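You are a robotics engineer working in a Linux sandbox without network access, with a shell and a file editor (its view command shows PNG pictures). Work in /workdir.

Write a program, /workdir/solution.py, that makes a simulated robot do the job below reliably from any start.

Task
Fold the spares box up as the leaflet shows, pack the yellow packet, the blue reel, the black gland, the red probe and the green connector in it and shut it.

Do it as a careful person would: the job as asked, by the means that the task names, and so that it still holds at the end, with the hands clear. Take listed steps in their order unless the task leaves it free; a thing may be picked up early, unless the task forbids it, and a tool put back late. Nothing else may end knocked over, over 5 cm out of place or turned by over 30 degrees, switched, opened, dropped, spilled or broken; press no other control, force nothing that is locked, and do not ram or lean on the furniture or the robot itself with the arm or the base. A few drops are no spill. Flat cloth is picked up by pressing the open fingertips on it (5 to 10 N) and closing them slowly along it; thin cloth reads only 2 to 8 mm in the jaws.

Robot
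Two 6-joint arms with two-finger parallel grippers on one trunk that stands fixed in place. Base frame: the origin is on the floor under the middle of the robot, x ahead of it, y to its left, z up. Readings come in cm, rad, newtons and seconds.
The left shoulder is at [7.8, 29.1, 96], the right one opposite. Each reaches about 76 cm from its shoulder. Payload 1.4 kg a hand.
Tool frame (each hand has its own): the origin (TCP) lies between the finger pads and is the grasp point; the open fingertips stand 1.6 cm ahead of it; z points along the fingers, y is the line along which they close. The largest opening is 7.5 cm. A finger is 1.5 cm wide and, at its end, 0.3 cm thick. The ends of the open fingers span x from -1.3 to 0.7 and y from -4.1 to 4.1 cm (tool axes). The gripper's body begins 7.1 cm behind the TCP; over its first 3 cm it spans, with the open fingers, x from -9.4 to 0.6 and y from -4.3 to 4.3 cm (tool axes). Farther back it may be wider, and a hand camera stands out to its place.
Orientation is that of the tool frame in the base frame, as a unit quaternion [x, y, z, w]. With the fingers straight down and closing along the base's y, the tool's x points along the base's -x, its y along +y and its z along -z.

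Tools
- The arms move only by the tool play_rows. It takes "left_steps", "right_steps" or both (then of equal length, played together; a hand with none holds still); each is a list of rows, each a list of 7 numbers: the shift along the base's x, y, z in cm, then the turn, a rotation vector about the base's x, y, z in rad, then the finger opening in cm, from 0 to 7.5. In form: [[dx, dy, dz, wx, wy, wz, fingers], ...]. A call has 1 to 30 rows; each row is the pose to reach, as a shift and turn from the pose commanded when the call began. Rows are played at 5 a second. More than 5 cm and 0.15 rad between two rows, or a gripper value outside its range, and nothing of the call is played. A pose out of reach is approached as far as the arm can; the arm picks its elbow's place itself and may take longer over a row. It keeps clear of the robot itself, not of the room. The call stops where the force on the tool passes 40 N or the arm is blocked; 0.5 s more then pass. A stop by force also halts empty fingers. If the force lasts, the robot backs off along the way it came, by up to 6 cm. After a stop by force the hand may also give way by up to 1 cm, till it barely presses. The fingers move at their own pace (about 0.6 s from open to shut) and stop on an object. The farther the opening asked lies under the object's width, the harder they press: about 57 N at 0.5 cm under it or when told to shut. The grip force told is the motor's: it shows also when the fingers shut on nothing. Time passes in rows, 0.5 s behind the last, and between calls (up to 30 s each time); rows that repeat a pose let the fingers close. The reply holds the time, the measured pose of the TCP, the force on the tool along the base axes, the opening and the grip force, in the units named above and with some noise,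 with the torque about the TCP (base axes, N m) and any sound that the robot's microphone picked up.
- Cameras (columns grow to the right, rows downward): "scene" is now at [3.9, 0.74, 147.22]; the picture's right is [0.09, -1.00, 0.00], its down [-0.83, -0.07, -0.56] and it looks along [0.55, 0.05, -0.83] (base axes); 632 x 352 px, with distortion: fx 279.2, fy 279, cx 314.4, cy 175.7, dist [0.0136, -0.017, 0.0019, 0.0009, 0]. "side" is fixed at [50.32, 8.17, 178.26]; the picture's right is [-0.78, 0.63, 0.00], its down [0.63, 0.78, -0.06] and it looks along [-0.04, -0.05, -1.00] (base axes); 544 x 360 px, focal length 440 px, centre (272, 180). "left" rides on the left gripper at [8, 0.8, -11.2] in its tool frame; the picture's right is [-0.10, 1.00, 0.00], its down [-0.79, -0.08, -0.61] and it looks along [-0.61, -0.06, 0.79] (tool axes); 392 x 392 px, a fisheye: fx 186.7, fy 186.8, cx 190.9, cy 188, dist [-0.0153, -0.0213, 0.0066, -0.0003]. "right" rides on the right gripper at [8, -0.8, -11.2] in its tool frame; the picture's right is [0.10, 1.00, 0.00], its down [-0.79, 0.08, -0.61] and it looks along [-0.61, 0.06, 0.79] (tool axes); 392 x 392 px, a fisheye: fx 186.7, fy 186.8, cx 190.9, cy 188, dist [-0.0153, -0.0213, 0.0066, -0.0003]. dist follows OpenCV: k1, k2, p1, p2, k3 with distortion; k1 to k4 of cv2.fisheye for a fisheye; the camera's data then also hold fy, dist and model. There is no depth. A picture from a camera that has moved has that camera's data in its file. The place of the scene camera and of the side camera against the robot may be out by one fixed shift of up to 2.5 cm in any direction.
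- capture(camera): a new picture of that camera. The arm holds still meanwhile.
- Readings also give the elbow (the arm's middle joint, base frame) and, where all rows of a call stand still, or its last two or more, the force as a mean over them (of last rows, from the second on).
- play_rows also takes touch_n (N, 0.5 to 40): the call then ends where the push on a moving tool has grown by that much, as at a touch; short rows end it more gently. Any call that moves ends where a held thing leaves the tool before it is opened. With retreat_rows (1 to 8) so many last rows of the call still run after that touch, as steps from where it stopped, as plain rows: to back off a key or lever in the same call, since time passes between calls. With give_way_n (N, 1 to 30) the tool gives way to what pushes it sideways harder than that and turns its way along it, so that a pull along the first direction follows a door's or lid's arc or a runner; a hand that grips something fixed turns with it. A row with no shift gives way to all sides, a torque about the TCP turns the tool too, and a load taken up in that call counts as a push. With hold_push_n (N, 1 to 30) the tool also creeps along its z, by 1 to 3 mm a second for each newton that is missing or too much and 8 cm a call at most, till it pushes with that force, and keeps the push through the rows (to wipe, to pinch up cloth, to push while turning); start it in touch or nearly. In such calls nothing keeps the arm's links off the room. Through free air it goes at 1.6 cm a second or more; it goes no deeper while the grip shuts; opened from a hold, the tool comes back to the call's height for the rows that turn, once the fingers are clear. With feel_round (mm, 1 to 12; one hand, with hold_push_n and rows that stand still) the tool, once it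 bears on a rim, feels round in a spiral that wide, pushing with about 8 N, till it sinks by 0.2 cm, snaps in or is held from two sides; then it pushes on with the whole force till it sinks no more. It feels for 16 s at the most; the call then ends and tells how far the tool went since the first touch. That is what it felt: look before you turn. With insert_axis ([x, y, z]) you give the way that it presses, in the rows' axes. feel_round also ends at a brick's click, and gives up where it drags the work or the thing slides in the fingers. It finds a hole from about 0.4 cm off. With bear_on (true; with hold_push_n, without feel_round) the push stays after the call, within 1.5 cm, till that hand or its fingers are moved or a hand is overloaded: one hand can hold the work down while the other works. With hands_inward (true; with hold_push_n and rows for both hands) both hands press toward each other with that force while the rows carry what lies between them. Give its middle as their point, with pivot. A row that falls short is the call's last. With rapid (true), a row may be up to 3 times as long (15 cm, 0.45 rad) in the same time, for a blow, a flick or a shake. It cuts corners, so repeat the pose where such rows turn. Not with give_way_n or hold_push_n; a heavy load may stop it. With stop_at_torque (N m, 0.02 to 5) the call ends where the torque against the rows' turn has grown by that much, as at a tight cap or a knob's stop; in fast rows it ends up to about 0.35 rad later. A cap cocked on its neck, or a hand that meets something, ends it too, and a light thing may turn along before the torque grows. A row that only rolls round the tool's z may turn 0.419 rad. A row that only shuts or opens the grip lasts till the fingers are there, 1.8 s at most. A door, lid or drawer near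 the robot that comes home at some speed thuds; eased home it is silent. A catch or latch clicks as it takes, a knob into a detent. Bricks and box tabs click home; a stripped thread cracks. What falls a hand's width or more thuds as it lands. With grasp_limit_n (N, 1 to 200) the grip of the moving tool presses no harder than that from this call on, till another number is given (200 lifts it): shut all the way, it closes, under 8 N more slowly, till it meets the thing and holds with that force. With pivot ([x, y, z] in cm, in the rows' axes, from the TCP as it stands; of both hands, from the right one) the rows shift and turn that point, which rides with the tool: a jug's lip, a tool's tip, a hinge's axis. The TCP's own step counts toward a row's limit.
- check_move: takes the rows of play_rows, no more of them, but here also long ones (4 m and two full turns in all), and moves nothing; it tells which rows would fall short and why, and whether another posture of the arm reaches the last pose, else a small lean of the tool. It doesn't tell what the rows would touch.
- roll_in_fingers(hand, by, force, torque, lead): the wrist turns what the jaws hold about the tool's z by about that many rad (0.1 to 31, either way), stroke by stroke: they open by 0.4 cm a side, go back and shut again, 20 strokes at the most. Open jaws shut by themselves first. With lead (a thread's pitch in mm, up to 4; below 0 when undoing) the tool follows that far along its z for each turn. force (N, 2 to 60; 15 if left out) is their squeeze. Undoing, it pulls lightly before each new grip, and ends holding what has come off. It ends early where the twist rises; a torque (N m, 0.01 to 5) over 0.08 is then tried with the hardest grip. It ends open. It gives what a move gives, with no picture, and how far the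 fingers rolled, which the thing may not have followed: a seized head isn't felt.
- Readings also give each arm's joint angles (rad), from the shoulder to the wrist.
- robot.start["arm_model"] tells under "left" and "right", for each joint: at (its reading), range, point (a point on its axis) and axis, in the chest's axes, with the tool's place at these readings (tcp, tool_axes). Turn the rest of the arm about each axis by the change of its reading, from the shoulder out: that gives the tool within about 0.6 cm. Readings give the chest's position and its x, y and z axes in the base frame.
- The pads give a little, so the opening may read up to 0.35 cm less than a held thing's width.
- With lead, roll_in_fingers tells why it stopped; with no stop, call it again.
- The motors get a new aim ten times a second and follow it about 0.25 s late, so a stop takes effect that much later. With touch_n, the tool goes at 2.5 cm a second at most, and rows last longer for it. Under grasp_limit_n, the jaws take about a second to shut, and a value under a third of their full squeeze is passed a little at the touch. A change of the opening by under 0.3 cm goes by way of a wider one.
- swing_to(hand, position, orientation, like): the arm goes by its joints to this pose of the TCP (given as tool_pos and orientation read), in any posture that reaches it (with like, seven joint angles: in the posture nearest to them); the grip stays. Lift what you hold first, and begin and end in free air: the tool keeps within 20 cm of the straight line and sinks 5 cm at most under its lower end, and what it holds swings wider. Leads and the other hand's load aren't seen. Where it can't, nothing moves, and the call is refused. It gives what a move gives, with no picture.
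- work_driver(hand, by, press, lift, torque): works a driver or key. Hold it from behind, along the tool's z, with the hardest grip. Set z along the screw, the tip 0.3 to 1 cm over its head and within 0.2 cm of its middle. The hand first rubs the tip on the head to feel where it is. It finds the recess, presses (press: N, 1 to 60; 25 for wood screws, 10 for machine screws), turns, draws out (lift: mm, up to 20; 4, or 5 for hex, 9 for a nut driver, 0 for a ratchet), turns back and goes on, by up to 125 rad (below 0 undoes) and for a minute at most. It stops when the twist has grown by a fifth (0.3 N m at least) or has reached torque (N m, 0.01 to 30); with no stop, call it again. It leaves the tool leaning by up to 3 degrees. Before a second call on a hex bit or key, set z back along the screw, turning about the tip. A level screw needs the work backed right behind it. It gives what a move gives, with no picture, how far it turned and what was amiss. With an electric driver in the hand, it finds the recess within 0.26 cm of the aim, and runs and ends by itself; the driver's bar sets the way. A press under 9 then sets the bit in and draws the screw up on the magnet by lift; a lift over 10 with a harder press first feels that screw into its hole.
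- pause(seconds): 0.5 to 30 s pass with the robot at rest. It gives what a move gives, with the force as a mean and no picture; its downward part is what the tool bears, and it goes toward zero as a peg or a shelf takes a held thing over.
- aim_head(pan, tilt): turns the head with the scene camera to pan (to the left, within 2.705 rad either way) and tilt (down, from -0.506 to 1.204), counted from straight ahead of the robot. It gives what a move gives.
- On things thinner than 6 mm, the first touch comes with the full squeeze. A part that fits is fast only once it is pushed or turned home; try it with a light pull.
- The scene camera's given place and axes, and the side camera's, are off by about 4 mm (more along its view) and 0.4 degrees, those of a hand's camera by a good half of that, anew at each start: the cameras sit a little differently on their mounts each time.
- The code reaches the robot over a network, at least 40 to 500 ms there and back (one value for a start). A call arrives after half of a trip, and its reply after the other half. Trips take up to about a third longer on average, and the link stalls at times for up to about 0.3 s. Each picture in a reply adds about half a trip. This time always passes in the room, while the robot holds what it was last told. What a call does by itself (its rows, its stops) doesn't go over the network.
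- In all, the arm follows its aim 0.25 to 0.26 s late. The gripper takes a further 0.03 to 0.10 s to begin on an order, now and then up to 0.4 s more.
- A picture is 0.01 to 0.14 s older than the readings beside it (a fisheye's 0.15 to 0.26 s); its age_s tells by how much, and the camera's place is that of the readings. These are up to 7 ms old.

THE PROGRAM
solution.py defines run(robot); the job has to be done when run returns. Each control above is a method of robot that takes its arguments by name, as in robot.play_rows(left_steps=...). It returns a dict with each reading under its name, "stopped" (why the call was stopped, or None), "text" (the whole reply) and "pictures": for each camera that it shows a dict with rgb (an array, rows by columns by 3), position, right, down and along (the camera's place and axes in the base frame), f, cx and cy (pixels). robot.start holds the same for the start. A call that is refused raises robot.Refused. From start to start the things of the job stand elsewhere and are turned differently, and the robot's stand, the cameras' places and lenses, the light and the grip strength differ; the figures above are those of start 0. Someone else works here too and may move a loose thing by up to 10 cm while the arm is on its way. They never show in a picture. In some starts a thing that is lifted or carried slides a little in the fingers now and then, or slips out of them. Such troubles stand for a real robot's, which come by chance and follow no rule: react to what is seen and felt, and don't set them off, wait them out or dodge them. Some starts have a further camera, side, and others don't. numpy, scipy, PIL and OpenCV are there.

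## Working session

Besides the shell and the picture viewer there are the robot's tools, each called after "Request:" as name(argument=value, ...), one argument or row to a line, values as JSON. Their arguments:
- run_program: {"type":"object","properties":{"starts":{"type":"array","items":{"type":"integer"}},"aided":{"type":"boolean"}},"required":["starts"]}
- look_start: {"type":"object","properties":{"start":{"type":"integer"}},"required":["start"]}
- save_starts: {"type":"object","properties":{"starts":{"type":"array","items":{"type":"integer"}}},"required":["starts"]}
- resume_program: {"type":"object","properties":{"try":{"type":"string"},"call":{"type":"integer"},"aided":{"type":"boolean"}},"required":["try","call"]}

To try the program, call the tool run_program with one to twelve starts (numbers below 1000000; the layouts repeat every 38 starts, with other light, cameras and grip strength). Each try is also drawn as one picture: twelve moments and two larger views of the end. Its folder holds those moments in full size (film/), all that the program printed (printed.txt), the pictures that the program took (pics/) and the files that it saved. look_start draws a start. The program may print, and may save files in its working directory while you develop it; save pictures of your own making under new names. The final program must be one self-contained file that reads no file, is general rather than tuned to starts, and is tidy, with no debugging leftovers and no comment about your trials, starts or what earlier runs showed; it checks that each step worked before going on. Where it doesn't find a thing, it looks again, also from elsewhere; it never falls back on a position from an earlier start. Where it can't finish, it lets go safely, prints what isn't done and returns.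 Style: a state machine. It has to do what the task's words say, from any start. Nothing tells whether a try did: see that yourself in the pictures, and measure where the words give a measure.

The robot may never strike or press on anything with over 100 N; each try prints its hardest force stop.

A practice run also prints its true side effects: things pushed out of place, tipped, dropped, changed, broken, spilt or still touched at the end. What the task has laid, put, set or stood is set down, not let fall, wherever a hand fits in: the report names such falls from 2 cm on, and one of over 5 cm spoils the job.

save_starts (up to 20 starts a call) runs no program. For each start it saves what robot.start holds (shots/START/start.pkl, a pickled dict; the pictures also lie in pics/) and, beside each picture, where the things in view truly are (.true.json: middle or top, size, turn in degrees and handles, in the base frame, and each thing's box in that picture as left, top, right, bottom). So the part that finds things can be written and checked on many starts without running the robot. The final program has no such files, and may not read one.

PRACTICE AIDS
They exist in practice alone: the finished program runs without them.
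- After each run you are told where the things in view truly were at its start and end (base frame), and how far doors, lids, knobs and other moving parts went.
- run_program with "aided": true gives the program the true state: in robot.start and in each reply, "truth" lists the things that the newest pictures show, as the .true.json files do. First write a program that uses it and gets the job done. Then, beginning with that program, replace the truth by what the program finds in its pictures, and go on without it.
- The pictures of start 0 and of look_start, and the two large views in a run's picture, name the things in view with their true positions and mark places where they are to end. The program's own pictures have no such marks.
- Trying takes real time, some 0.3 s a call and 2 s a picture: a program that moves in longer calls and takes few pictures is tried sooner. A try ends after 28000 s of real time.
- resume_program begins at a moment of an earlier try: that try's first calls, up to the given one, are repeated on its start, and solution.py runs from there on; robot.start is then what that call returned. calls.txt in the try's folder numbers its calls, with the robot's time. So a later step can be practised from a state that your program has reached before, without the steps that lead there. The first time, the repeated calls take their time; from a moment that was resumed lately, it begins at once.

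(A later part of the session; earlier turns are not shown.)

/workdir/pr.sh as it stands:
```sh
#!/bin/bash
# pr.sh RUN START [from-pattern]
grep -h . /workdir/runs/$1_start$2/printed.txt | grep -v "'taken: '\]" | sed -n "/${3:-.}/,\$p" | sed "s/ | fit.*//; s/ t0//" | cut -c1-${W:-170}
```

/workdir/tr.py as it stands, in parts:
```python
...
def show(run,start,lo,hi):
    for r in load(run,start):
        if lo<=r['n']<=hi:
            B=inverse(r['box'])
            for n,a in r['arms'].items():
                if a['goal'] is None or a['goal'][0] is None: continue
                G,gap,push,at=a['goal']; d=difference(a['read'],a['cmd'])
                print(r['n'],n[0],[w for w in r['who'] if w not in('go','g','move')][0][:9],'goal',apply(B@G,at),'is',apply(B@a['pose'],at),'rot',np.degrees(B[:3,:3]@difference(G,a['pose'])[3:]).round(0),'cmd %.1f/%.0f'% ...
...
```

```bash
cd /workdir && for s in 2 8 14 21 20; do echo "=== $s"; W=200 ./pr.sh 060 $s 'lower_lid' | head -32; done
```

```text
=== 2
lower_lid
tuck_flap
     swept [-0.4 -4.9  8.7] BW=86 LID=76 FL=89 LW=103? RW=102 FW=90 @40.9,0.5,178 gap 0.00 f29 [-1.0, 8.1, 4.6] [0.1, -5.1, 6.3]
     entered [-0.4 -4.8  8.6] BW=86 LID=76 FL=89 LW=103? RW=102 FW=90 @40.9,0.4,178 gap 0.00 f30 [-2.7, 13.3, 11.0] [-1.8, -9.4, 20.6]
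     released [  0.2 -11.    9.7] BW=90 LID=70 FL=94 LW=102 RW=102 FW=90 @40.9,0.5,178 gap 0.00 f30 [-1.9, -0.4, -0.8] [-2.9, -5.3, 14.9]
     home [  0.2 -11.    9.7] BW=90 LID=70 FL=94 LW=102 RW=102 FW=90 @41.0,0.5,178 gap 0.00 f30 [-0.7, 0.3, -1.2] [-4.1, -7.4, 27.4]
  look 1740s WT=90/80 BW=40/51? LID=56/44 FL=56/66 @40.5,1.5,176 
lower_lid
tuck_flap
     swept [ 0.4 -4.8  8.3] BW=87 LID=59 FL=151 LW=103? RW=102 FW=90 @41.4,4.2,180 gap 0.00 f29 [-0.4, 0.9, -1.4] [2.9, -2.1, 10.4]
     entered [ 0.5 -5.9  5.9] BW=85 LID=73 FL=137 LW=103? RW=102 FW=90 @41.4,4.2,180 gap 0.00 f29 [-1.2, 5.2, -5.0] [0.8, -5.9, 20.8]
     released [  0.2 -11.    9.6] BW=87 LID=88 FL=120 LW=103? RW=101 FW=90 @41.2,3.7,181 gap 0.00 f30 [1.7, -0.5, -1.7] [1.8, 0.3, 14.9]
     home [  0.2 -11.    9.7] BW=88 LID=88 FL=122 LW=103? RW=101 FW=90 @41.2,3.7,181 gap 0.00 f29 [0.1, -0.7, -0.4] [-0.8, 1.2, 14.9]
  look 1826s WT=90/81 BW=48/52? LID=57/53 FL=54/91 @40.8,4.4,180 
lower_lid
tuck_flap
     swept [-0.1 -4.7  8.4] BW=50 LID=106 FL=140 LW=172 RW=172 FW=90 @41.5,7.5,185 gap 0.00 f30 [-0.7, 6.4, -0.9] [2.5, -8.5, 11.2]
     entered [ 0.3 -4.8  6.8] BW=54 LID=106 FL=143 LW=172 RW=172 FW=90 @41.5,7.5,185 gap 0.00 f29 [0.0, 6.9, 0.3] [-0.5, -9.5, 24.7]
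     released [  0.2 -11.    9.6] BW=64 LID=104 FL=90 LW=172 RW=172 FW=90 @41.5,7.6,185 gap 0.00 f30 [-0.3, -0.7, -0.8] [1.4, -3.0, 17.4]
     home [  0.2 -11.    9.6] BW=66 LID=104 FL=90 LW=172 RW=172 FW=90 @41.5,7.6,185 gap 0.00 f30 [-0.5, 0.1, -0.9] [-0.7, -1.1, 16.3]
  look 1909s WT=90/81 BW=48/53? LID=69/66 FL=52/90 @40.8,8.9,183 
lower_lid
tuck_flap
     swept [ 0.2 -4.9  8.4] BW=70 LID=98 FL=90 LW=113 RW=113 FW=90 @41.1,8.1,182 gap 0.00 f30 [0.0, -0.4, 0.1] [0.7, -0.7, 2.0]
     entered [ 0.4 -5.   6.7] BW=71 LID=102 FL=90 LW=113? RW=117 FW=90 @41.1,8.1,182 gap 0.00 f29 [-0.1, -0.5, 1.3] [0.2, -2.4, 10.6]
     released [  0.2 -11.    9.6] BW=71 LID=102 FL=89 LW=113? RW=116 FW=90 @41.1,8.1,182 gap 0.00 f30 [-0.1, -1.1, -0.1] [-0.7, 0.6, 6.7]
     home [  0.2 -11.    9.6] BW=70 LID=103 FL=85 LW=116 RW=116 FW=89? @41.1,8.1,182 gap 0.00 f30 [-0.7, -0.2, -0.5] [-3.6, -1.3, 19.2]
  look 1990s WT=90/81 BW=50/54 LID=67/67 FL=52/83 @40.7,8.9,182 
lower_lid
tuck_flap
     swept [ 0.3 -5.   8.2] BW=69 LID=97 FL=83 LW=112? RW=112 FW=90 @40.9,8.3,182 gap 0.00 f29 [-1.3, 0.2, 0.2] [0.3, 0.2, 2.0]
     entered [ 0.2 -5.   6.8] BW=71 LID=102 FL=83 LW=112? RW=115 FW=90 @40.9,8.3,182 gap 0.00 f29 [0.5, -0.5, 0.9] [0.4, -2.1, 9.8]
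=== 8
lower_lid
tuck_flap
     swept [-0.1 -5.   8.3] BW=90 LID=77 FL=65 LW=99? RW=101 FW=90 @39.0,1.3,179 gap 0.00 f41 [-0.4, -0.4, 1.4] [0.4, -0.3, 1.0]
     entered [ 0.1 -5.4  6.4] BW=90 LID=86 FL=34 LW=99? RW=101 FW=90 @38.9,1.3,179 gap 0.00 f41 [-0.6, 0.0, 0.9] [-1.2, -2.5, 11.1]
     released [  0.1 -11.    9.7] BW=90 LID=86 FL=33 LW=99? RW=101 FW=90 @38.9,1.3,179 gap 0.00 f41 [1.0, -0.9, -1.1] [-1.3, -0.4, 7.9]
     home [  0.1 -11.    9.7] BW=90 LID=87 FL=13 LW=99? RW=101 FW=90 @38.9,1.3,179 gap 0.00 f41 [0.1, -0.5, 0.1] [-2.6, -3.1, 19.8]
  look 1456s WT=94/79 BW=48/52? LID=51/52 FL=64/35 @39.5,2.1,180 
lower_lid
tuck_flap
     swept [-0.  -4.9  8.3] BW=64 LID=65 FL=66 LW=119 RW=120 FW=90 @39.5,5.9,182 gap 0.00 f41 [-0.2, 5.3, -0.7] [1.6, -11.1, 17.1]
     entered [-0.  -4.7  7. ] BW=65 LID=66 FL=81 LW=119? RW=122 FW=90 @39.5,6.0,183 gap 0.00 f41 [-0.3, 6.9, -1.7] [-1.7, -15.1, 29.7]
     released [  0.2 -11.1   9.7] BW=16 LID=71 FL=81? LW=119? RW=101 FW=90 @37.1,9.0,176 gap 0.00 f40 [0.5, -0.4, -0.5] [0.0, -0.4, 0.4]
     home [  0.2 -11.1   9.7] BW=17 LID=70 FL=81? LW=119? RW=101 FW=90 @37.1,9.0,176 gap 0.00 f40 [0.9, 0.3, -0.2] [-2.2, -0.7, 5.6]
  look 1525s WT=94/80 BW=48/18? LID=45/66 FL=112/35 POSE -0.3 -3.2 -0.6 @37.5,6.4,175 share 0.35
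   <right (0,) 0.6>
  look 1531s FW=19/90 WT=56/80 IW=48/100 BW=48/18? LID=45/66? FL=62/35 LS=90/92 LFE=46/90 LBE=114/88? LW=96/119? RS=110/92 RFE=76/90 RBE=100/91? RW=102/101? POSE -0.4 -3.6 -0.1 @37.4,5.9,176 
lower_lid
tuck_flap
     swept [ 0.2 -5.   8.1] BW=13 LID=120 FL=43 LW=110 RW=113 FW=90 @37.3,10.5,171 gap 0.00 f41 [-0.4, 0.9, 1.0] [-0.2, -2.9, 1.9]
     entered [-0.  -5.6  6.3] BW=10 LID=127 FL=46 LW=110 RW=112 FW=90 @37.3,10.5,171 gap 0.00 f41 [-0.5, 1.2, 1.3] [0.1, -3.8, 10.5]
     released [  0.1 -11.1   9.6] BW=14 LID=127 FL=42 LW=110? RW=112 FW=90 @37.3,10.5,171 gap 0.00 f42 [0.1, -1.5, -1.3] [-0.6, -1.2, 5.6]
     home [  0.1 -11.1   9.7] BW=24 LID=127 FL=42 LW=113 RW=113 FW=90 @37.3,10.6,171 gap 0.00 f40 [-0.5, -1.2, -0.1] [-1.5, 0.0, 14.8]
  look 1604s FW=19/90 WT=56/80 IW=48/100 BW=80/25? LID=25/75 FL=2/42 LFE=46/90 RS=110/91 RFE=76/90 POSE -0.7 -3.7 0.8 @37.2,7.5,171 
lower_lid
tuck_flap
     swept [ 1.  -3.6  9.1] BW=16 LID=79 FL=60 LW=99 RW=101 FW=90? @36.5,19.2,175 gap 0.00 f41 [-0.1, 0.5, -0.1] [0.1, -1.5, 1.3]
     entered [ 1.4 -3.   8.2] BW=20 LID=74 FL=60 LW=99 RW=101 FW=90? @36.5,19.2,175 gap 0.00 f40 [0.7, -0.4, -0.4] [-0.3, -0.2, 1.1]
     released [  0.2 -11.    9.6] BW=20 LID=74 FL=60 LW=99? RW=101 FW=90 @36.5,19.2,175 gap 0.00 f40 [-0.4, -0.4, -0.3] [0.0, 0.2, 0.3]
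     home [  0.2 -11.    9.6] BW=20 LID=74 FL=60 LW=99? RW=101? FW=90 @36.5,19.2,175 gap 0.00 f40 [-0.6, -0.2, -0.3] [-0.6, -1.1, 9.4]
  look 1671s FW=19/90 WT=56/80 IW=48/100 BW=70/20? LID=28/74? FL=106/60 LFE=46/90 RS=110/91 RFE=76/90 POSE -0.4 -3.6 0.7 @36.7,16.2,176 
lower_lid
   STOP 849 row 2 (right hand): the arm was blocked (hand on something outside);  [0.8, 0.0, 0.7] [0.3, -0.5, 0.7]
=== 14
lower_lid
tuck_flap
     swept [-0.4 -4.9  8.8] BW=86 LID=76 FL=87 LW=102? RW=102 FW=89 @41.2,-0.3,178 gap 0.00 f40 [-3.1, 13.0, 7.8] [-0.2, -6.7, 8.1]
     entered [-0.7 -4.6  8.7] BW=86 LID=76 FL=87 LW=102? RW=102 FW=89 @41.4,-0.6,177 gap 0.00 f39 [-5.4, 16.5, 12.5] [-2.5, -10.0, 22.0]
     released [  0.  -11.1   9.6] BW=90 LID=71 FL=93 LW=101 RW=102 FW=89 @41.4,-0.5,177 gap 0.00 f39 [0.9, -0.1, 0.0] [-2.6, -6.0, 16.5]
     home [  0.  -11.2   9.6] BW=91 LID=70 FL=92 LW=101 RW=102 FW=89 @41.5,-0.5,177 gap 0.00 f39 [1.5, -0.4, -0.3] [-3.8, -9.7, 27.2]
  look 1659s BW=48/51? LID=45/44 FL=68/66 @40.9,-0.0,177 share 0.55
lower_lid
tuck_flap
     swept [ 0.2 -5.2  7.9] BW=71 LID=69 FL=113 LW=139 RW=139 FW=90 @42.1,3.5,182 gap 0.00 f39 [1.3, 4.0, -8.4] [-1.2, -8.4, 20.3]
     entered [ 0.4 -5.1  6.7] BW=76 LID=71 FL=130 LW=146 RW=146 FW=90 @42.0,3.6,182 gap 0.00 f39 [3.6, 3.1, -8.3] [-1.1, -7.1, 27.2]
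   STOP 776 row 18 (right hand): the arm was blocked (hand on something outside); [0.2, -0.4, 0.4] [-0.3, -0.5, 3.4]
recover
  look 1734s BW=50/52 LID=58/55 FL=72/76 RS=82/92 @41.1,4.8,181 share 0.59
lower_lid
tuck_flap
     swept [ 0.  -5.1  8.2] BW=71 LID=96 FL=76 LW=113 RW=113 FW=89 @41.6,4.8,181 gap 0.01 f39 [-1.0, -0.6, -0.1] [1.2, 0.6, 2.8]
     entered [ 0.1 -5.5  6.4] BW=71 LID=103 FL=75 LW=113? RW=122 FW=89 @41.6,4.8,181 gap 0.01 f40 [-0.4, -0.5, 0.5] [1.2, -1.0, 10.0]
     released [  0.2 -11.1   9.6] BW=71 LID=103 FL=75 LW=123 RW=123 FW=89 @41.6,4.8,181 gap 0.01 f39 [0.7, 0.1, 0.1] [-1.7, -0.3, 7.9]
     home [  0.2 -11.1   9.6] BW=72 LID=104 FL=73 LW=135 RW=135 FW=89 @41.6,4.8,181 gap 0.01 f40 [-0.4, -0.3, -1.3] [-1.4, -0.7, 18.1]
  look 1809s BW=56/54? LID=64/66 FL=82/73 @41.1,4.8,181 share 0.59
lower_lid
tuck_flap
     swept [ 0.1 -5.1  8.2] BW=64 LID=102 FL=73 LW=111? RW=111 FW=89 @41.4,4.8,180 gap 0.01 f40 [1.4, -0.6, -1.5] [-1.4, -1.3, 2.1]
     entered [-0.  -5.7  6.6] BW=66 LID=107 FL=73 LW=111? RW=121 FW=89 @41.4,4.8,180 gap 0.01 f39 [0.3, -0.4, -0.1] [1.3, -0.8, 8.8]
     released [  0.1 -11.1   9.6] BW=66 LID=107 FL=73 LW=122 RW=122 FW=89 @41.4,4.8,180 gap 0.01 f40 [-0.5, -0.3, 0.5] [-0.2, -0.7, 7.6]
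     home [  0.1 -11.1   9.6] BW=66 LID=108 FL=66 LW=133 RW=133 FW=89 @41.4,4.8,180 gap 0.01 f40 [0.7, -0.4, -0.9] [-2.7, -0.9, 19.0]
  look 1881s BW=56/53? LID=64/68 FL=68/67 @40.9,4.8,180 share 0.57
lower_lid
tuck_flap
     swept [ 0.2 -5.1  8.1] BW=66 LID=100 FL=67 LW=111? RW=111 FW=89 @41.3,4.8,180 gap 0.01 f39 [0.0, -0.1, 1.1] [0.2, -0.5, 1.2]
     entered [-0.  -5.4  6.7] BW=67 LID=106 FL=67 LW=111? RW=121 FW=89 @41.2,4.8,180 gap 0.01 f39 [0.2, -0.7, 1.0] [0.4, -0.3, 9.3]
=== 21
lower_lid
tuck_flap
     swept [ 0.  -5.   8.3] BW=90 LID=77 FL=63 LW=102? RW=102 FW=90 @40.6,1.6,178 gap 0.00 f39 [-0.6, -1.1, 1.5] [-0.5, -0.1, 0.2]
     entered [-0.  -5.4  6.5] BW=90 LID=86 FL=35 LW=102? RW=102? FW=90 @40.5,1.6,178 gap 0.00 f39 [-0.6, 0.2, 1.1] [-0.4, -2.8, 10.0]
     released [  0.1 -11.    9.6] BW=90 LID=86 FL=35 LW=102? RW=102 FW=90 @40.5,1.6,178 gap 0.00 f40 [0.2, 0.2, -1.1] [-2.4, -0.8, 8.7]
     home [  0.1 -11.1   9.6] BW=90 LID=87 FL=13 LW=102? RW=102 FW=90 @40.5,1.6,178 gap 0.00 f39 [-0.5, 0.3, -0.3] [-1.7, -1.8, 19.5]
  look 1856s WT=90/80 BW=50/52? LID=52/52 FL=43/34 RS=78/89 @39.4,1.3,177 
lower_lid
tuck_flap
     swept [ 0.2 -4.4  8.8] BW=79 LID=86 FL=35 LW=164 RW=163 FW=90 @40.2,1.8,177 gap 0.00 f39 [0.3, -0.8, 0.5] [0.6, -0.7, 0.5]
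     entered [ 0.7 -4.9  7. ] BW=81 LID=93 FL=35 LW=164? RW=172 FW=90 @40.2,1.8,177 gap 0.00 f40 [-0.9, 0.3, 0.9] [-0.4, -2.5, 10.2]
     released [  0.1 -11.1   9.6] BW=82 LID=92 FL=36 LW=172 RW=172 FW=90 @40.2,1.8,177 gap 0.00 f39 [1.0, -1.4, 0.0] [-0.8, 0.3, 10.0]
     home [  0.1 -11.1   9.6] BW=83 LID=91 FL=34 LW=172 RW=172 FW=90 @40.2,1.8,177 gap 0.00 f39 [-0.4, 0.4, 0.2] [-3.5, -1.9, 19.2]
  look 1921s WT=90/80 BW=56/52? LID=49/56 FL=45/34 RS=78/92 @38.8,2.2,174 
lower_lid
tuck_flap
     swept [ 0.3 -4.6  8.7] BW=76 LID=90 FL=35 LW=114? RW=114 FW=90 @39.8,2.6,174 gap 0.00 f39 [1.2, 0.0, 1.5] [0.0, -0.9, 1.4]
     entered [ 0.6 -4.8  6.7] BW=76 LID=99 FL=23 LW=114? RW=117 FW=90 @39.7,2.6,174 gap 0.00 f40 [0.1, 0.9, 0.5] [-0.8, -2.3, 8.7]
     released [  0.1 -11.2   9.6] BW=76 LID=99 FL=22 LW=114? RW=117 FW=90 @39.7,2.6,174 gap 0.00 f40 [-1.5, -0.8, -1.5] [-0.6, 1.5, 7.6]
     home [  0.1 -11.1   9.6] BW=76 LID=100 FL=15 LW=114? RW=123 FW=90 @39.7,2.6,174 gap 0.00 f39 [-0.8, 0.2, -0.3] [-2.3, -1.6, 18.6]
  look 1992s WT=90/79 BW=56/53? LID=58/62 FL=37/34 RS=78/89 @38.6,2.2,173 
lower_lid
tuck_flap
     swept [ 0.5 -4.4  8.7] BW=75 LID=91 FL=34 LW=111 RW=111 FW=90 @39.6,2.8,173 gap 0.00 f39 [-0.5, -0.8, 0.8] [0.3, -0.8, 1.1]
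     entered [ 0.9 -4.4  6.9] BW=77 LID=97 FL=28 LW=111? RW=113 FW=90 @39.6,2.8,173 gap 0.00 f39 [-0.1, 0.6, 0.0] [-1.1, -1.7, 7.6]
     released [  0.2 -11.1   9.7] BW=77 LID=98 FL=27 LW=111? RW=114 FW=90 @39.6,2.8,173 gap 0.00 f40 [0.3, -0.4, -0.7] [-1.1, 1.7, 5.8]
     home [  0.1 -11.1   9.7] BW=76 LID=100 FL=14 LW=111? RW=123 FW=90 @39.6,2.7,173 gap 0.00 f39 [-0.6, 0.3, -0.6] [-2.1, 0.0, 16.6]
  look 2056s WT=90/79 BW=56/53? LID=58/62 FL=34/33 RS=78/88 @38.5,2.3,173 
lower_lid
tuck_flap
     swept [ 0.6 -4.4  8.7] BW=76 LID=90 FL=34 LW=111 RW=111 FW=90 @39.5,2.9,173 gap 0.00 f40 [0.1, 0.4, 1.0] [0.1, -0.4, 1.3]
     entered [ 1.1 -4.5  6.9] BW=77 LID=96 FL=31 LW=111? RW=112 FW=90 @39.5,2.9,173 gap 0.00 f39 [-1.1, 0.0, 1.2] [0.1, -1.3, 6.6]
=== 20
lower_lid
tuck_flap
     swept [-0.1 -4.8  8.5] BW=85 LID=72 FL=117 LW=103 RW=100 FW=90 @39.0,-0.2,180 gap 0.00 f18 [-0.1, 3.6, 1.2] [1.5, -2.2, 2.0]
     entered [ 0.4 -5.8  5.6] BW=88 LID=94 FL=86 LW=103? RW=100 FW=90 @38.5,-0.7,180 gap 0.00 f18 [-0.1, 4.5, 0.1] [1.8, -1.5, 6.8]
     released [ -0.  -11.    9.7] BW=88 LID=94 FL=85 LW=103? RW=100 FW=90 @38.5,-0.7,180 gap 0.00 f18 [1.0, -0.4, -0.1] [1.0, 0.1, 4.1]
     home [ -0.  -11.    9.7] BW=90 LID=92 FL=88 LW=103? RW=100 FW=90 @38.4,-0.7,180 gap 0.00 f17 [0.3, 0.7, -0.6] [-1.5, -2.8, 19.0]
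  look 1811s BW=88/88 LID=95/93 FL=80/87 RS=76/90 @39.1,-0.8,181 share 0.59
FINAL SHUT None FW=90 WT=80 IW=99 BW=88 LID=93 FL=87 LS=89? LFE=90 LBE=91? LW=103? RS=90 RFE=90? RBE=90 RW=100 @38.4,-0.7,180
END sim 1811 real 1051 cpu 92 
```

```bash
cd /workdir && cat p/3_box.py | head -120; cat stt.py; cat tr.py; cat mv.py | head -30
```

```text
# ------------------------------------------------------------------ the box

@dataclass(frozen=True)
class Panel:
    """A part of the blank as it lies flat: the middle of its hinge, the way it extends and its outline."""
    name: str
    parent: str
    hinge: tuple
    out: tuple
    length: float
    outline: tuple


def panels():
    def across(name, parent, start, length, *half):
        outline = half + tuple((-x, y) for x, y in reversed(half))
        return Panel(name, parent, (0, start, CARD / 2), (0, np.sign(start), 0), length, outline)

    def beside(name, parent, hinge, out, length, *outline):
        return Panel(f'{side} {name}', parent, (sx * hinge[0], hinge[1], CARD / 2), (sx * out[0], out[1], 0), length,
                     tuple((sx * x, y) for x, y in outline))

    yield across('base', None, -7.15, 0, (9.15, -7.15), (9.15, 7.15))
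    yield across('front wall', 'base', -7.15, 5.13, (9.2, -12.28), (9.2, -7.15))
    yield across('wall top', 'front wall', -12.28, 5.57, (8.85, -12.93), (8.85, -12.28))
    yield across('inner wall', 'wall top', -12.93, 4.92, (3.3, -17.85), (3.6, -18.15), (6.6, -18.15), (6.9, -17.85),
                 (8.55, -17.85), (8.85, -12.93))
    yield across('back wall', 'base', 7.15, 5.12, (9.2, 7.15), (9.2, 12.27))
    yield across('lid', 'back wall', 12.27, 13.3, (8.68, 12.27), (8.68, 25.57))
    yield across('flap', 'lid', 25.57, 4.33, (8.15, 25.57), (7, 29.9))
    for side, sx in (('left', -1), ('right', 1)):
        yield beside('side', 'base', (9.15, 0), (1, 0), 5.1, (9.15, -6.83), (14.25, -6.83), (14.25, 6.83), (9.15, 6.83))
        for end, sy in (('front', -1), ('back', 1)):
            yield beside(f'{end} ear', f'{side} side', (11.8, 6.83 * sy), (0, sy), 5.92, (9.6, 6.83 * sy),
                         (14.05, 6.83 * sy), (14.05, 10.95 * sy), (13.1, 12.75 * sy), (9.6, 12.75 * sy))
        yield beside('wing', 'lid', (8.68, 20.5), (1, 0), 4.27, (8.68, 13.15), (9.7, 13.35), (10.5, 13.9), (11.5, 15.1),
                     (12.95, 17.7), (12.95, 23.3), (8.68, 24.85))


PANELS = {panel.name: panel for panel in panels()}
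HINGES = list(PANELS)[1:]


@dataclass
class Edges:
    """Points on the panels' outlines, each with the directions along the edge, out of the panel and off its face."""
    panel: np.ndarray
    point: np.ndarray
    along: np.ndarray
    outward: np.ndarray
    normal: np.ndarray
    cut: np.ndarray     # a free edge, not a hinge

    def __getitem__(self, which):
        return Edges(*(values[which] for values in vars(self).values()))


def flat_edges(spacing):
    rows = []
    for number, panel in enumerate(PANELS.values()):
        corners = np.array([(x, y, CARD / 2) for x, y in panel.outline])
        sense = np.sign(np.cross(corners, np.roll(corners, -1, 0))[:, 2].sum())
        for start, end in zip(corners, np.roll(corners, -1, 0)):
            count, along = int(norm(end - start) / spacing), unit(end - start)
            outward = sense * np.cross(along, Z)
            for share in (np.arange(count) + 0.5) / max(count, 1):
                point = start + (end - start) * share
                beyond = tuple(point[:2] + 0.1 * outward[:2])
                cut = all(cv2.pointPolygonTest(np.float32(other.outline), beyond, False) < 0 for other in PANELS.values())
                rows.append((number, point, along, outward, Z, cut))
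    return Edges(*map(np.array, zip(*rows)))


EDGES, FEW_EDGES = flat_edges(0.55), flat_edges(0.8)


def millimetres(points):
    """The cells of SHAPES that points of the flat blank fall in."""
    return np.clip((np.asarray(points)[..., :2] + (15.55, 21.05)) * 10, 0, (309, 519)).astype(np.int32)


SHAPES = np.array([cv2.fillPoly(np.zeros((520, 310), np.uint8), [millimetres(panel.outline)], 1)
                   for panel in PANELS.values()])
FACE_PANELS, *FACE_CELLS = np.nonzero(SHAPES[:, ::12, ::12])
FACE_POINTS = np.c_[1.2 * np.transpose(FACE_CELLS[::-1]) - (15.5, 21), np.zeros(len(FACE_PANELS))]


class Box:
    """Where the box stands and how far each hinge is folded."""

    def __init__(self, T, angles=None):
        self.pose = T
        self.angles = dict.fromkeys(HINGES, 0.0) | (angles or {})
        self.panel_poses = self.unfold()

    def changed(self, T=None, angles=None):
        return Box(self.pose if T is None else T, self.angles | (angles or {}))

    def unfold(self):
        poses = {'base': self.pose}
        for name in HINGES:
            panel = PANELS[name]
            R = rotation(vec(panel.out[1], -panel.out[0], 0) * np.radians(self.angles[name]))
            poses[name] = poses[panel.parent] @ pose(R, panel.hinge - R @ panel.hinge)
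        return np.array(list(poses.values()))

    def place(self, edges):
        """The flat blank's edges where they are now."""
        T = self.panel_poses[edges.panel]
        point, along, outward, normal = (np.einsum('nij,nj->ni', T[:, :3, :3], v)
                                         for v in (edges.point, edges.along, edges.outward, edges.normal))
        return Edges(edges.panel, point + T[:, :3, 3], along, outward, normal, edges.cut)

    def surface(self):
        """Points all over the panels."""
        T = self.panel_poses[np.r_[FACE_PANELS, FEW_EDGES.panel]]
        return np.einsum('nij,nj->ni', T[:, :3, :3], np.vstack([FACE_POINTS, FEW_EDGES.point])) + T[:, :3, 3]

"a Job in the state of a trace entry, for margin analyses"
from tr import *
import re, tools
class Done(Exception): pass
class Bot:
    class Refused(Exception): pass
    def __init__(s,n): s.start=tools.start(n%38)
def state(run,start,n):
    job=Job(Bot(start)); rig,b=job.rig,job.bench
    r=[r for r in load(run,start) if r['n']<=n][-1]; l=[l for l in load(run,start,'log') if l['kind']=='look' and l['n']<=n][-1]
    e=pickle.load(open(f'/workdir/cal/new_{start}.pkl','rb'))[1]; k=len(Arm.ERRORS); rig.left.set_errors(e[12:12+k]); rig.right.set_errors(e[12+k:])
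    for a in rig.arms: setread(a,r['arms'][a.name]['read'])
    b.box=Box(*l['got']); b.front_edge,b.left_edge,b.leaflet=map(float,re.search(r'table front (\S+) left (\S+) leaflet (\S+)',open(f'/workdir/runs/{run}_start{start}/printed.txt').read()).groups())
    y=np.arange(-60,60.); rig.horizon=y,np.where(abs(y)<25,b.leaflet,99); rig.shelf=vec(b.front_edge+24,b.left_edge+1); job.hands=Hands(b); return job
def setread(a,T):
    a.rig.readings[a.name+'_tool_pos']=T[:3,3]; a.rig.readings[a.name+'_orientation']=Rotation.from_matrix(T[:3,:3]).as_quat(); a.command=T
def put(a,way): setread(a,a.aim(Way(way.pose)))
def parts(s,ways,obstacles=np.zeros((0,3))):
    poses=np.array([w.pose for w in ways]); _,reach,wrist=s.chain.backward(inverse(s.base)@poses); pushing=s.chain.backward(np.array([s.aim(w) for w in ways]))[1]
    hand,whole=(np.vstack([apply(T,p) for T in poses]) for p in (HAND,HAND_AND_FINGERS)); o=s.other.pose(); oh,ow=apply(o,HAND_AND_FINGERS),s.other.chain.backward(o)[2]
    return dict(reach=reach.min(),push=pushing.min(),env=s.rig.clearance(hand).min()-1.5,wenv=s.rig.clearance(wrist).min()-5.5,hh=cdist(whole,oh).min()-2.5,wh=cdist(wrist,oh).min()-6.5,hw=cdist(whole,ow).min()-6.5,obs=cdist(hand,obstacles).min(initial=99)-1.8)
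def fmt(d): return ' '.join('%s %.1f'%kv for kv in d.items() if kv[1]<2.5)
import sys,pickle; sys.path.insert(0,'/workdir/src')
from final import *
np.set_printoptions(precision=2,suppress=True,linewidth=220)
def load(run,start,name='trace'):
    out=[]
    with open(f'/workdir/runs/{run}_start{start}/{name}.pkl','rb') as f:
        while True:
            try: out.append(pickle.load(f))
            except EOFError: return out
def show(run,start,lo,hi):
    for r in load(run,start):
        if lo<=r['n']<=hi:
            B=inverse(r['box'])
            for n,a in r['arms'].items():
                if a['goal'] is None or a['goal'][0] is None: continue
                G,gap,push,at=a['goal']; d=difference(a['read'],a['cmd'])
                print(r['n'],n[0],[w for w in r['who'] if w not in('go','g','move')][0][:9],'goal',apply(B@G,at),'is',apply(B@a['pose'],at),'rot',np.degrees(B[:3,:3]@difference(G,a['pose'])[3:]).round(0),'cmd %.1f/%.0f'%(norm(d[:3]),np.degrees(norm(d[3:]))),'gap',gap if gap is None else round(gap,1),a['gap'],a['ff'],'F',(B[:3,:3]@a['force']).round(0),(r['stop'] or '')[25:60])
if __name__=='__main__': show(sys.argv[1],*map(int,sys.argv[2:]))
def getview(d):
    p=dict(d['pic']); p['rgb']=cv2.imdecode(d['png'],1); v=View(p,None); v.arm=d['arm']; v.pose=d['pose']; v.raw=p; v.tools=d['tools']; return v
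"measure dev"
from tr import *
import glob,time
BLANK=np.zeros((len(PANELS),520,310),np.uint8)
for mask,panel in zip(BLANK,PANELS.values()):
    cv2.fillPoly(mask,[np.int32(np.round((np.array(panel.outline)+(15.5,21))*10))],1)
def hidden(T,eye,points,own):
    R,t=np.float32(T[:,:3,:3]),np.float32(T[:,None,:3,3]+T[:,None,:3,2]*CARD/2)
    e,p=(np.float32(eye)-t)@R,(np.float32(points)-t)@R
    share=p[...,2]/(p[...,2]-e[...,2]+1e-9)
    k,i=np.nonzero((share>0.004)&(share<1)&(np.arange(len(T))[:,None]!=own))
    c=np.clip((p[k,i,:2]+(e[k,0]-p[k,i])[:,:2]*share[k,i,None]+(15.55,21.05))*10,0,(309,519)).astype(int)
    return np.bincount(i,BLANK[k,c[:,1],c[:,0]],len(points))>0
PAR=dict(l=.10,p=.04,r=.055,base=.45,tab=.5,w=1.0,hw=.5,cap=9,c0=.05)
ED=flat_edges(0.8)
def prep(v):
    light=v.light+.05; pk=v.pink/light
    v.feat=np.dstack([np.log(light),pk,np.clip((pk-PAR['c0'])/.025,-1,1)*(v.light>.45),np.float32(v.light>.33)]).astype(np.float32)
def score(box,views,detail=False):
    E=box.place(ED); T=box.panel_poses(); total=0; out=[]
    for v in views:
        px,ahead=v.project(np.array([E.point,E.point+.05*E.along])); across=unit(ahead-px)[:,::-1]*(1,-1)
        line=px[:,None]+across[:,None]*(vec(-2.2,-1,0,1,2.2)*PAR['w'])[:,None]
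        f=sample(v.feat,line)
        mask=np.zeros(v.light.shape,np.uint8); ip=np.int32((px-.5)*16)
        for number in range(len(PANELS)): cv2.fillPoly(mask,[ip[ED.panel==number]],255,cv2.LINE_8,4)
        cov=sample(mask,line[:,::4])/127.5-1
        step=np.hypot((f[:,3,0]-f[:,1,0])/PAR['l'],(f[:,3,1]-f[:,1,1])/PAR['p'])
        ridge=(np.minimum(f[:,0,0],f[:,4,0])-f[:,2,0])/PAR['r']
        s=np.minimum(np.maximum(step,ridge),PAR['cap']); s=s/(1+s)
```

```bash
cd /workdir && cat > sn.py <<'E'
"sn.py RUN tags starts... : montage of snaps"
import sys,pickle,cv2,numpy as np
def load(run,s):
    out=[]
    with open(f'/workdir/runs/{run}_start{s}/log.pkl','rb') as f:
        while True:
            try: out.append(pickle.load(f))
            except EOFError: break
    return out
if __name__=='__main__':
    sys.path.insert(0,'/workdir/src')
    run,tags=sys.argv[1],sys.argv[2].split(',')
    rows=[]
    for s in sys.argv[3:]:
        s,_,k=s.partition(':'); k=int(k or 0)
        L=load(run,s); row=[]
        for t in tags:
            e=[x for x in L if x['kind']=='snap' and x['tag'].startswith(t)][k]
            for v in e['views']:
                im=cv2.imdecode(v['png'],1)[:,:,::-1]
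                if v['arm'] is None:
                    p=v['pic']; T=np.linalg.inv(v['pose']); c=(T@np.r_[e['true'][0][:3,3]+(0,0,4),1])[:3]
                    u,w=int(p['cx']+p['f']*c[0]/c[2]),int(p['cy']+p['f']*c[1]/c[2])
                    im=np.ascontiguousarray(im[max(0,w-55):w+55,max(0,u-70):u+70]); im=cv2.resize(im,(382,300),interpolation=cv2.INTER_CUBIC)
                else: im=cv2.resize(np.ascontiguousarray(im[20:320,40:352]),(312,300))
                cv2.putText(im,f'{s} {t}',(3,14),0,.5,(0,255,255),1); row.append(im)
        rows.append(np.hstack(row))
    cv2.imwrite('/workdir/v/sn.png',np.vstack(rows))
E
python3 sn.py 060 swept,entered 2 14 8 20
```

```text
(no output)
```

View /workdir/v/sn.png

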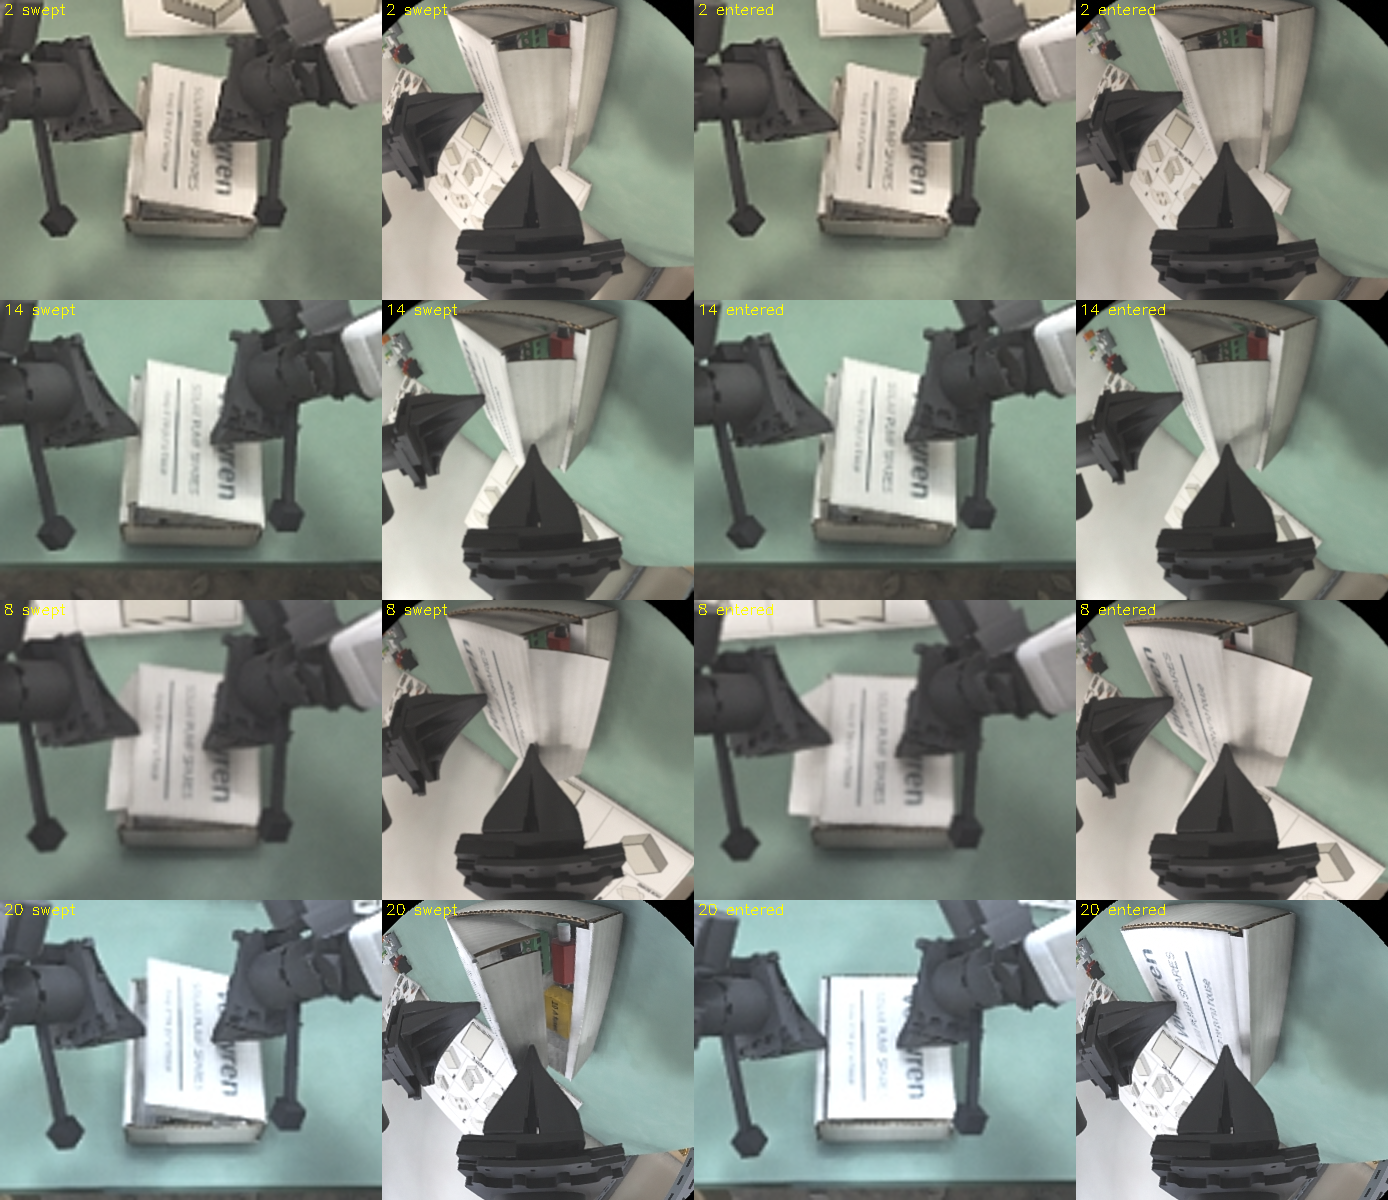

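```bash
cd /workdir && cat > q6.py <<'E'
from tr import *
run=sys.argv[1]
for s in sys.argv[2:]:
    L=load(run,s); n0=[r['n'] for r in L if 'lower_lid' in r['who']][0]
    n1=[r['n'] for r in L if r['n']>n0 and 'rise' in r['who']][0]
    print('==',s); show(run,s,n0+4,n1-1)
E
python3 q6.py 060 8 2 20 | cut -c1-190
```

```text
== 8
694 r swing_lid goal [0.   2.44 9.32] is [0.13 1.89 9.81] rot [-1.  0.  1.] cmd 1.2/2 gap 0 0.01 41.2 F [1. 1. 2.] 
695 l lower_lid goal [  0. -12.  12.] is [  0.1  -11.91  11.92] rot [-0. -0.  0.] cmd 0.2/0 gap 0 0.0 41.4 F [-2. -0. -2.] 
696 r lower_lid goal [-0.    2.1   8.86] is [0.14 1.66 9.24] rot [-1.  0.  1.] cmd 1.2/2 gap 0 0.01 40.5 F [1. 2. 3.] 
697 r settle goal [0.   1.86 8.48] is [0.15 1.54 8.77] rot [-1.  0.  0.] cmd 1.3/2 gap 0 0.01 40.8 F [-1. -0.  2.] 
698 r settle goal [0.   1.86 8.48] is [0.07 1.65 8.62] rot [-1. -0.  0.] cmd 1.4/3 gap 0 0.01 40.2 F [0. 0. 2.] 
699 r settle goal [0.   1.86 8.48] is [0.04 1.72 8.57] rot [-0. -0.  0.] cmd 1.5/3 gap 0 0.01 40.9 F [0. 0. 2.] 
700 r settle goal [0.   1.86 8.48] is [0.02 1.78 8.45] rot [-0. -0.  0.] cmd 1.4/3 gap 0 0.01 40.3 F [ 1. -1.  2.] 
701 l settle goal [ 0.   -7.65 10.98] is [ 0.14 -7.74 11.1 ] rot [ 0. -0.  0.] cmd 0.2/0 gap 0 0.0 41.1 F [ 0. -1.  1.] 
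702 l settle goal [ 0.   -7.65 10.98] is [ 0.01 -7.66 11.13] rot [ 0. -0.  0.] cmd 0.3/0 gap 0 0.0 41.0 F [ 1. -0.  0.] 
703 l play goal [ 0.   -5.21  8.24] is [ 0.18 -3.37  9.81] rot [ 3.  2. -3.] cmd 0.7/2 gap 0 0.0 40.6 F [-0. -0.  0.] 
703 r play goal [0.   1.7  8.18] is [0.69 1.7  7.11] rot [ 2. -1.  0.] cmd 1.3/2 gap 0 0.01 40.4 F [-1.  1.  2.] 
704 l settle goal [ 0.   -5.21  8.24] is [ 0.15 -3.13 10.08] rot [ 4.  2. -4.] cmd 0.4/1 gap 0 0.0 40.4 F [ 1. -1. -1.] 
705 l settle goal [ 0.   -5.21  8.24] is [-0.25 -4.46  9.12] rot [ 2.  1. -1.] cmd 0.3/1 gap 0 0.0 41.0 F [0. 0. 1.] 
706 l settle goal [ 0.   -5.21  8.24] is [-0.21 -4.84  8.69] rot [ 1.  1. -1.] cmd 0.6/1 gap 0 0.0 41.4 F [0. 0. 1.] 
707 l settle goal [ 0.   -5.21  8.24] is [-0.25 -5.03  8.5 ] rot [ 1.  0. -0.] cmd 0.8/1 gap 0 0.0 40.4 F [0. 0. 2.] 
708 l settle goal [ 0.   -5.21  8.24] is [-0.14 -5.2   8.27] rot [ 0.  0. -0.] cmd 0.8/2 gap 0 0.0 40.8 F [0. 0. 1.] 
711 l play goal [ 0.   -5.83  6.26] is [ 0.03 -5.61  6.36] rot [0. 0. 0.] cmd 0.5/1 gap 0 0.0 41.0 F [1. 0. 1.] 
711 r play goal [0.   1.22 6.9 ] is [1.03 1.42 6.01] rot [ 2. -2.  1.] cmd 4.8/8 gap 0 0.01 40.8 F [ 1.  3. 11.] 
714 l tuck_flap goal [  0. -11.  10.] is [  0.09 -10.89   9.78] rot [-0. -0.  0.] cmd 0.3/1 gap 0 0.0 41.0 F [-1.  1. -1.] 
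714 r tuck_flap goal [0.   1.12 6.46] is [0.93 1.43 5.97] rot [ 1. -2.  1.] cmd 4.0/7 gap 0 0.01 40.7 F [1. 0. 8.] 
717 r tuck_flap goal [0.   0.83 5.23] is [1.03 1.18 5.88] rot [ 0. -2.  1.] cmd 8.8/15 gap 0 0.01 40.4 F [ 3.  3. 20.] 
== 2
698 r swing_lid goal [0.   2.44 9.32] is [0.11 1.86 9.92] rot [-2.  0.  1.] cmd 1.3/2 gap 0 0.0 39.3 F [1. 1. 2.] 
699 l lower_lid goal [  0. -12.  12.] is [  0.24 -11.96  11.66] rot [-0. -0.  0.] cmd 0.4/1 gap 0 0.0 29.9 F [ 1.  1. -1.] 
700 r lower_lid goal [0.   2.1  8.86] is [0.13 1.58 9.31] rot [-1.  0.  1.] cmd 1.4/3 gap 0 0.0 39.7 F [0. 1. 1.] 
701 r settle goal [0.   1.86 8.48] is [0.1  1.43 8.87] rot [-1.  0.  0.] cmd 1.4/3 gap 0 0.0 39.0 F [-1.  1.  2.] 
702 r settle goal [0.   1.86 8.48] is [0.05 1.59 8.62] rot [-1. -0.  0.] cmd 1.5/3 gap 0 0.0 39.3 F [ 1. -0.  2.] 
703 r settle goal [0.   1.86 8.48] is [-0.01  1.69  8.54] rot [-0.  0.  0.] cmd 1.6/3 gap 0 0.0 39.5 F [-1.  0.  2.] 
704 r settle goal [0.   1.86 8.48] is [-0.02  1.84  8.42] rot [ 0.  0. -0.] cmd 1.6/3 gap 0 0.0 39.7 F [-0. -0.  2.] 
705 l settle goal [-0.   -7.66 11.1 ] is [ 0.2  -7.72 10.85] rot [ 0.  0. -0.] cmd 0.3/0 gap 0 0.0 29.2 F [ 1. -0. -0.] 
706 l settle goal [-0.   -7.66 11.1 ] is [ 0.07 -7.64 10.98] rot [ 0. -0.  0.] cmd 0.4/0 gap 0 0.0 29.8 F [-0. -1.  0.] 
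707 l play goal [-0.   -5.21  8.24] is [-0.41 -5.22  9.  ] rot [1. 1. 0.] cmd 2.8/6 gap 0 0.0 29.7 F [ 1. -6.  0.] 
707 r play goal [0.   1.7  8.18] is [0.06 2.22 7.54] rot [ 2. -0. -1.] cmd 2.1/3 gap 0 0.0 40.0 F [-0.  5.  4.] 
708 l settle goal [-0.   -5.21  8.24] is [-0.41 -5.22  9.  ] rot [1. 1. 0.] cmd 2.8/6 gap 0 0.0 28.9 F [-0. -8.  0.] 
709 l settle goal [-0.   -5.21  8.24] is [-0.43 -5.05  8.74] rot [0. 1. 0.] cmd 2.6/6 gap 0 0.0 29.4 F [ 1. -6.  2.] 
710 l settle goal [-0.   -5.21  8.24] is [-0.42 -5.05  8.71] rot [0. 1. 0.] cmd 2.4/6 gap 0 0.0 29.2 F [-0. -7.  1.] 
711 l settle goal [-0.   -5.21  8.24] is [-0.43 -5.09  8.69] rot [0. 1. 0.] cmd 2.4/6 gap 0 0.0 29.1 F [ 0. -7.  4.] 
712 l settle goal [-0.   -5.21  8.24] is [-0.42 -5.08  8.67] rot [1. 1. 0.] cmd 2.4/6 gap 0 0.0 29.2 F [ 1. -8.  5.] 
715 l play goal [ 0.   -5.83  6.26] is [-0.46 -5.01  8.54] rot [ 5.  1. -2.] cmd 2.6/3 gap 0 0.0 30.0 F [  3. -13.  11.] 
715 r play goal [0.   1.22 6.9 ] is [0.03 2.19 7.38] rot [ 2. -1. -1.] cmd 6.2/9 gap 0 0.0 39.3 F [ 2.  9. 21.] 
718 l tuck_flap goal [  0. -11.  10.] is [  0.2  -10.93   9.77] rot [-0. -1.  0.] cmd 0.3/1 gap 0 0.0 29.6 F [ 2.  0. -1.] 
718 r tuck_flap goal [0.   1.12 6.46] is [0.06 1.72 7.44] rot [ 1. -1. -1.] cmd 5.4/8 gap 0 0.0 38.7 F [ 3.  5. 15.] 
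721 r tuck_flap goal [0.   0.83 5.23] is [0.12 1.52 7.09] rot [-0. -1.  0.] cmd 9.9/16 gap 0 0.0 39.4 F [ 4.  7. 27.] 
== 20
744 l press goal [-0.   -6.3   5.45] is [-0.2  -6.07  5.61] rot [ 1.  1. -0.] cmd 5.4/11 gap 0 0.0 18.2 F [-1.  1.  8.] 
745 r travel goal [ 0.   25.03 17.44] is [ 0.21 24.96 17.56] rot [ 0.  0. -0.] cmd 0.3/0 gap 0 2.16 0.0 F [-0. -1.  0.] 
746 r swing_lid goal [0.   2.44 9.32] is [ 0.1   1.7  10.03] rot [-2.  0.  1.] cmd 1.5/2 gap 0 0.01 39.1 F [2. 1. 3.] 
747 l lower_lid goal [ -0. -12.  12.] is [  0.29 -11.92  11.61] rot [-0. -0.  0.] cmd 0.5/1 gap 0 0.0 18.2 F [-1. -0. -2.] 
748 r lower_lid goal [0.   2.1  8.86] is [0.08 1.48 9.43] rot [-2. -0.  1.] cmd 1.5/3 gap 0 0.01 39.3 F [1. 1. 2.] 
749 r settle goal [-0.    1.86  8.48] is [0.1  1.3  8.98] rot [-1. -0.  1.] cmd 1.5/3 gap 0 0.01 38.8 F [1. 1. 2.] 
750 r settle goal [-0.    1.86  8.48] is [0.03 1.46 8.55] rot [-0. -0.  0.] cmd 1.7/3 gap 0 0.01 39.2 F [0. 0. 3.] 
751 r settle goal [-0.    1.86  8.48] is [-0.08  1.67  8.48] rot [-0.  0.  0.] cmd 1.8/3 gap 0 0.01 39.8 F [-0. -0.  1.] 
752 r settle goal [-0.    1.86  8.48] is [-0.07  1.93  8.33] rot [ 0.  0. -0.] cmd 1.6/3 gap 0 0.01 38.8 F [-1. -0.  2.] 
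753 r settle goal [-0.    1.86  8.48] is [-0.02  2.    8.33] rot [ 0.  0. -0.] cmd 1.5/3 gap 0 0.01 39.1 F [-2. -1.  1.] 
754 l settle goal [ 0.   -7.65 10.98] is [ 0.1  -7.6  10.96] rot [ 0.  0. -0.] cmd 0.1/0 gap 0 0.0 17.7 F [ 0. -0. -0.] 
755 l play goal [ 0.   -5.21  8.24] is [-0.07 -4.86  8.89] rot [ 1.  0. -1.] cmd 2.6/6 gap 0 0.0 18.6 F [ 2. -5.  1.] 
755 r play goal [-0.    1.7   8.18] is [0.08 2.21 7.87] rot [ 1.  0. -0.] cmd 2.4/4 gap 0 0.01 39.7 F [-1.  4.  5.] 
756 l settle goal [ 0.   -5.21  8.24] is [-0.07 -4.86  8.89] rot [ 1.  0. -1.] cmd 2.6/6 gap 0 0.0 18.4 F [-0. -5. -0.] 
757 l settle goal [ 0.   -5.21  8.24] is [-0.11 -4.72  8.82] rot [ 1.  1. -1.] cmd 2.0/4 gap 0 0.0 18.3 F [-0. -5.  0.] 
758 l settle goal [ 0.   -5.21  8.24] is [-0.09 -4.75  8.72] rot [ 1.  0. -1.] cmd 1.5/3 gap 0 0.0 18.2 F [ 0. -4.  1.] 
759 l settle goal [ 0.   -5.21  8.24] is [-0.11 -4.86  8.58] rot [ 1.  1. -1.] cmd 1.2/2 gap 0 0.0 18.6 F [ 1. -4.  0.] 
760 l settle goal [ 0.   -5.21  8.24] is [-0.12 -4.98  8.41] rot [ 0.  0. -0.] cmd 1.0/2 gap 0 0.0 17.9 F [ 0. -4.  1.] 
763 l play goal [ 0.   -5.83  6.26] is [ 0.35 -6.04  5.52] rot [-2. -1.  1.] cmd 2.4/5 gap 0 0.0 18.1 F [ 0. -5.  0.] 
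763 r play goal [-0.    1.22  6.9 ] is [0.44 1.8  5.91] rot [ 2. -0. -0.] cmd 5.1/9 gap 0 0.01 39.0 F [-2.  2.  7.] 
766 l tuck_flap goal [  0. -11.  10.] is [ -0.04 -10.87   9.8 ] rot [-0. -0.  0.] cmd 0.2/0 gap 0 0.0 17.8 F [-1.  0. -0.] 
766 r tuck_flap goal [0.   1.12 6.46] is [0.62 1.96 5.41] rot [ 2. -1. -0.] cmd 3.5/7 gap 0 0.01 40.2 F [-1. -0.  4.] 
769 r tuck_flap goal [0.   0.83 5.23] is [0.72 1.51 5.36] rot [ 1. -2. -0.] cmd 8.1/14 gap 0 0.01 39.0 F [ 2.  3. 19.] 
```

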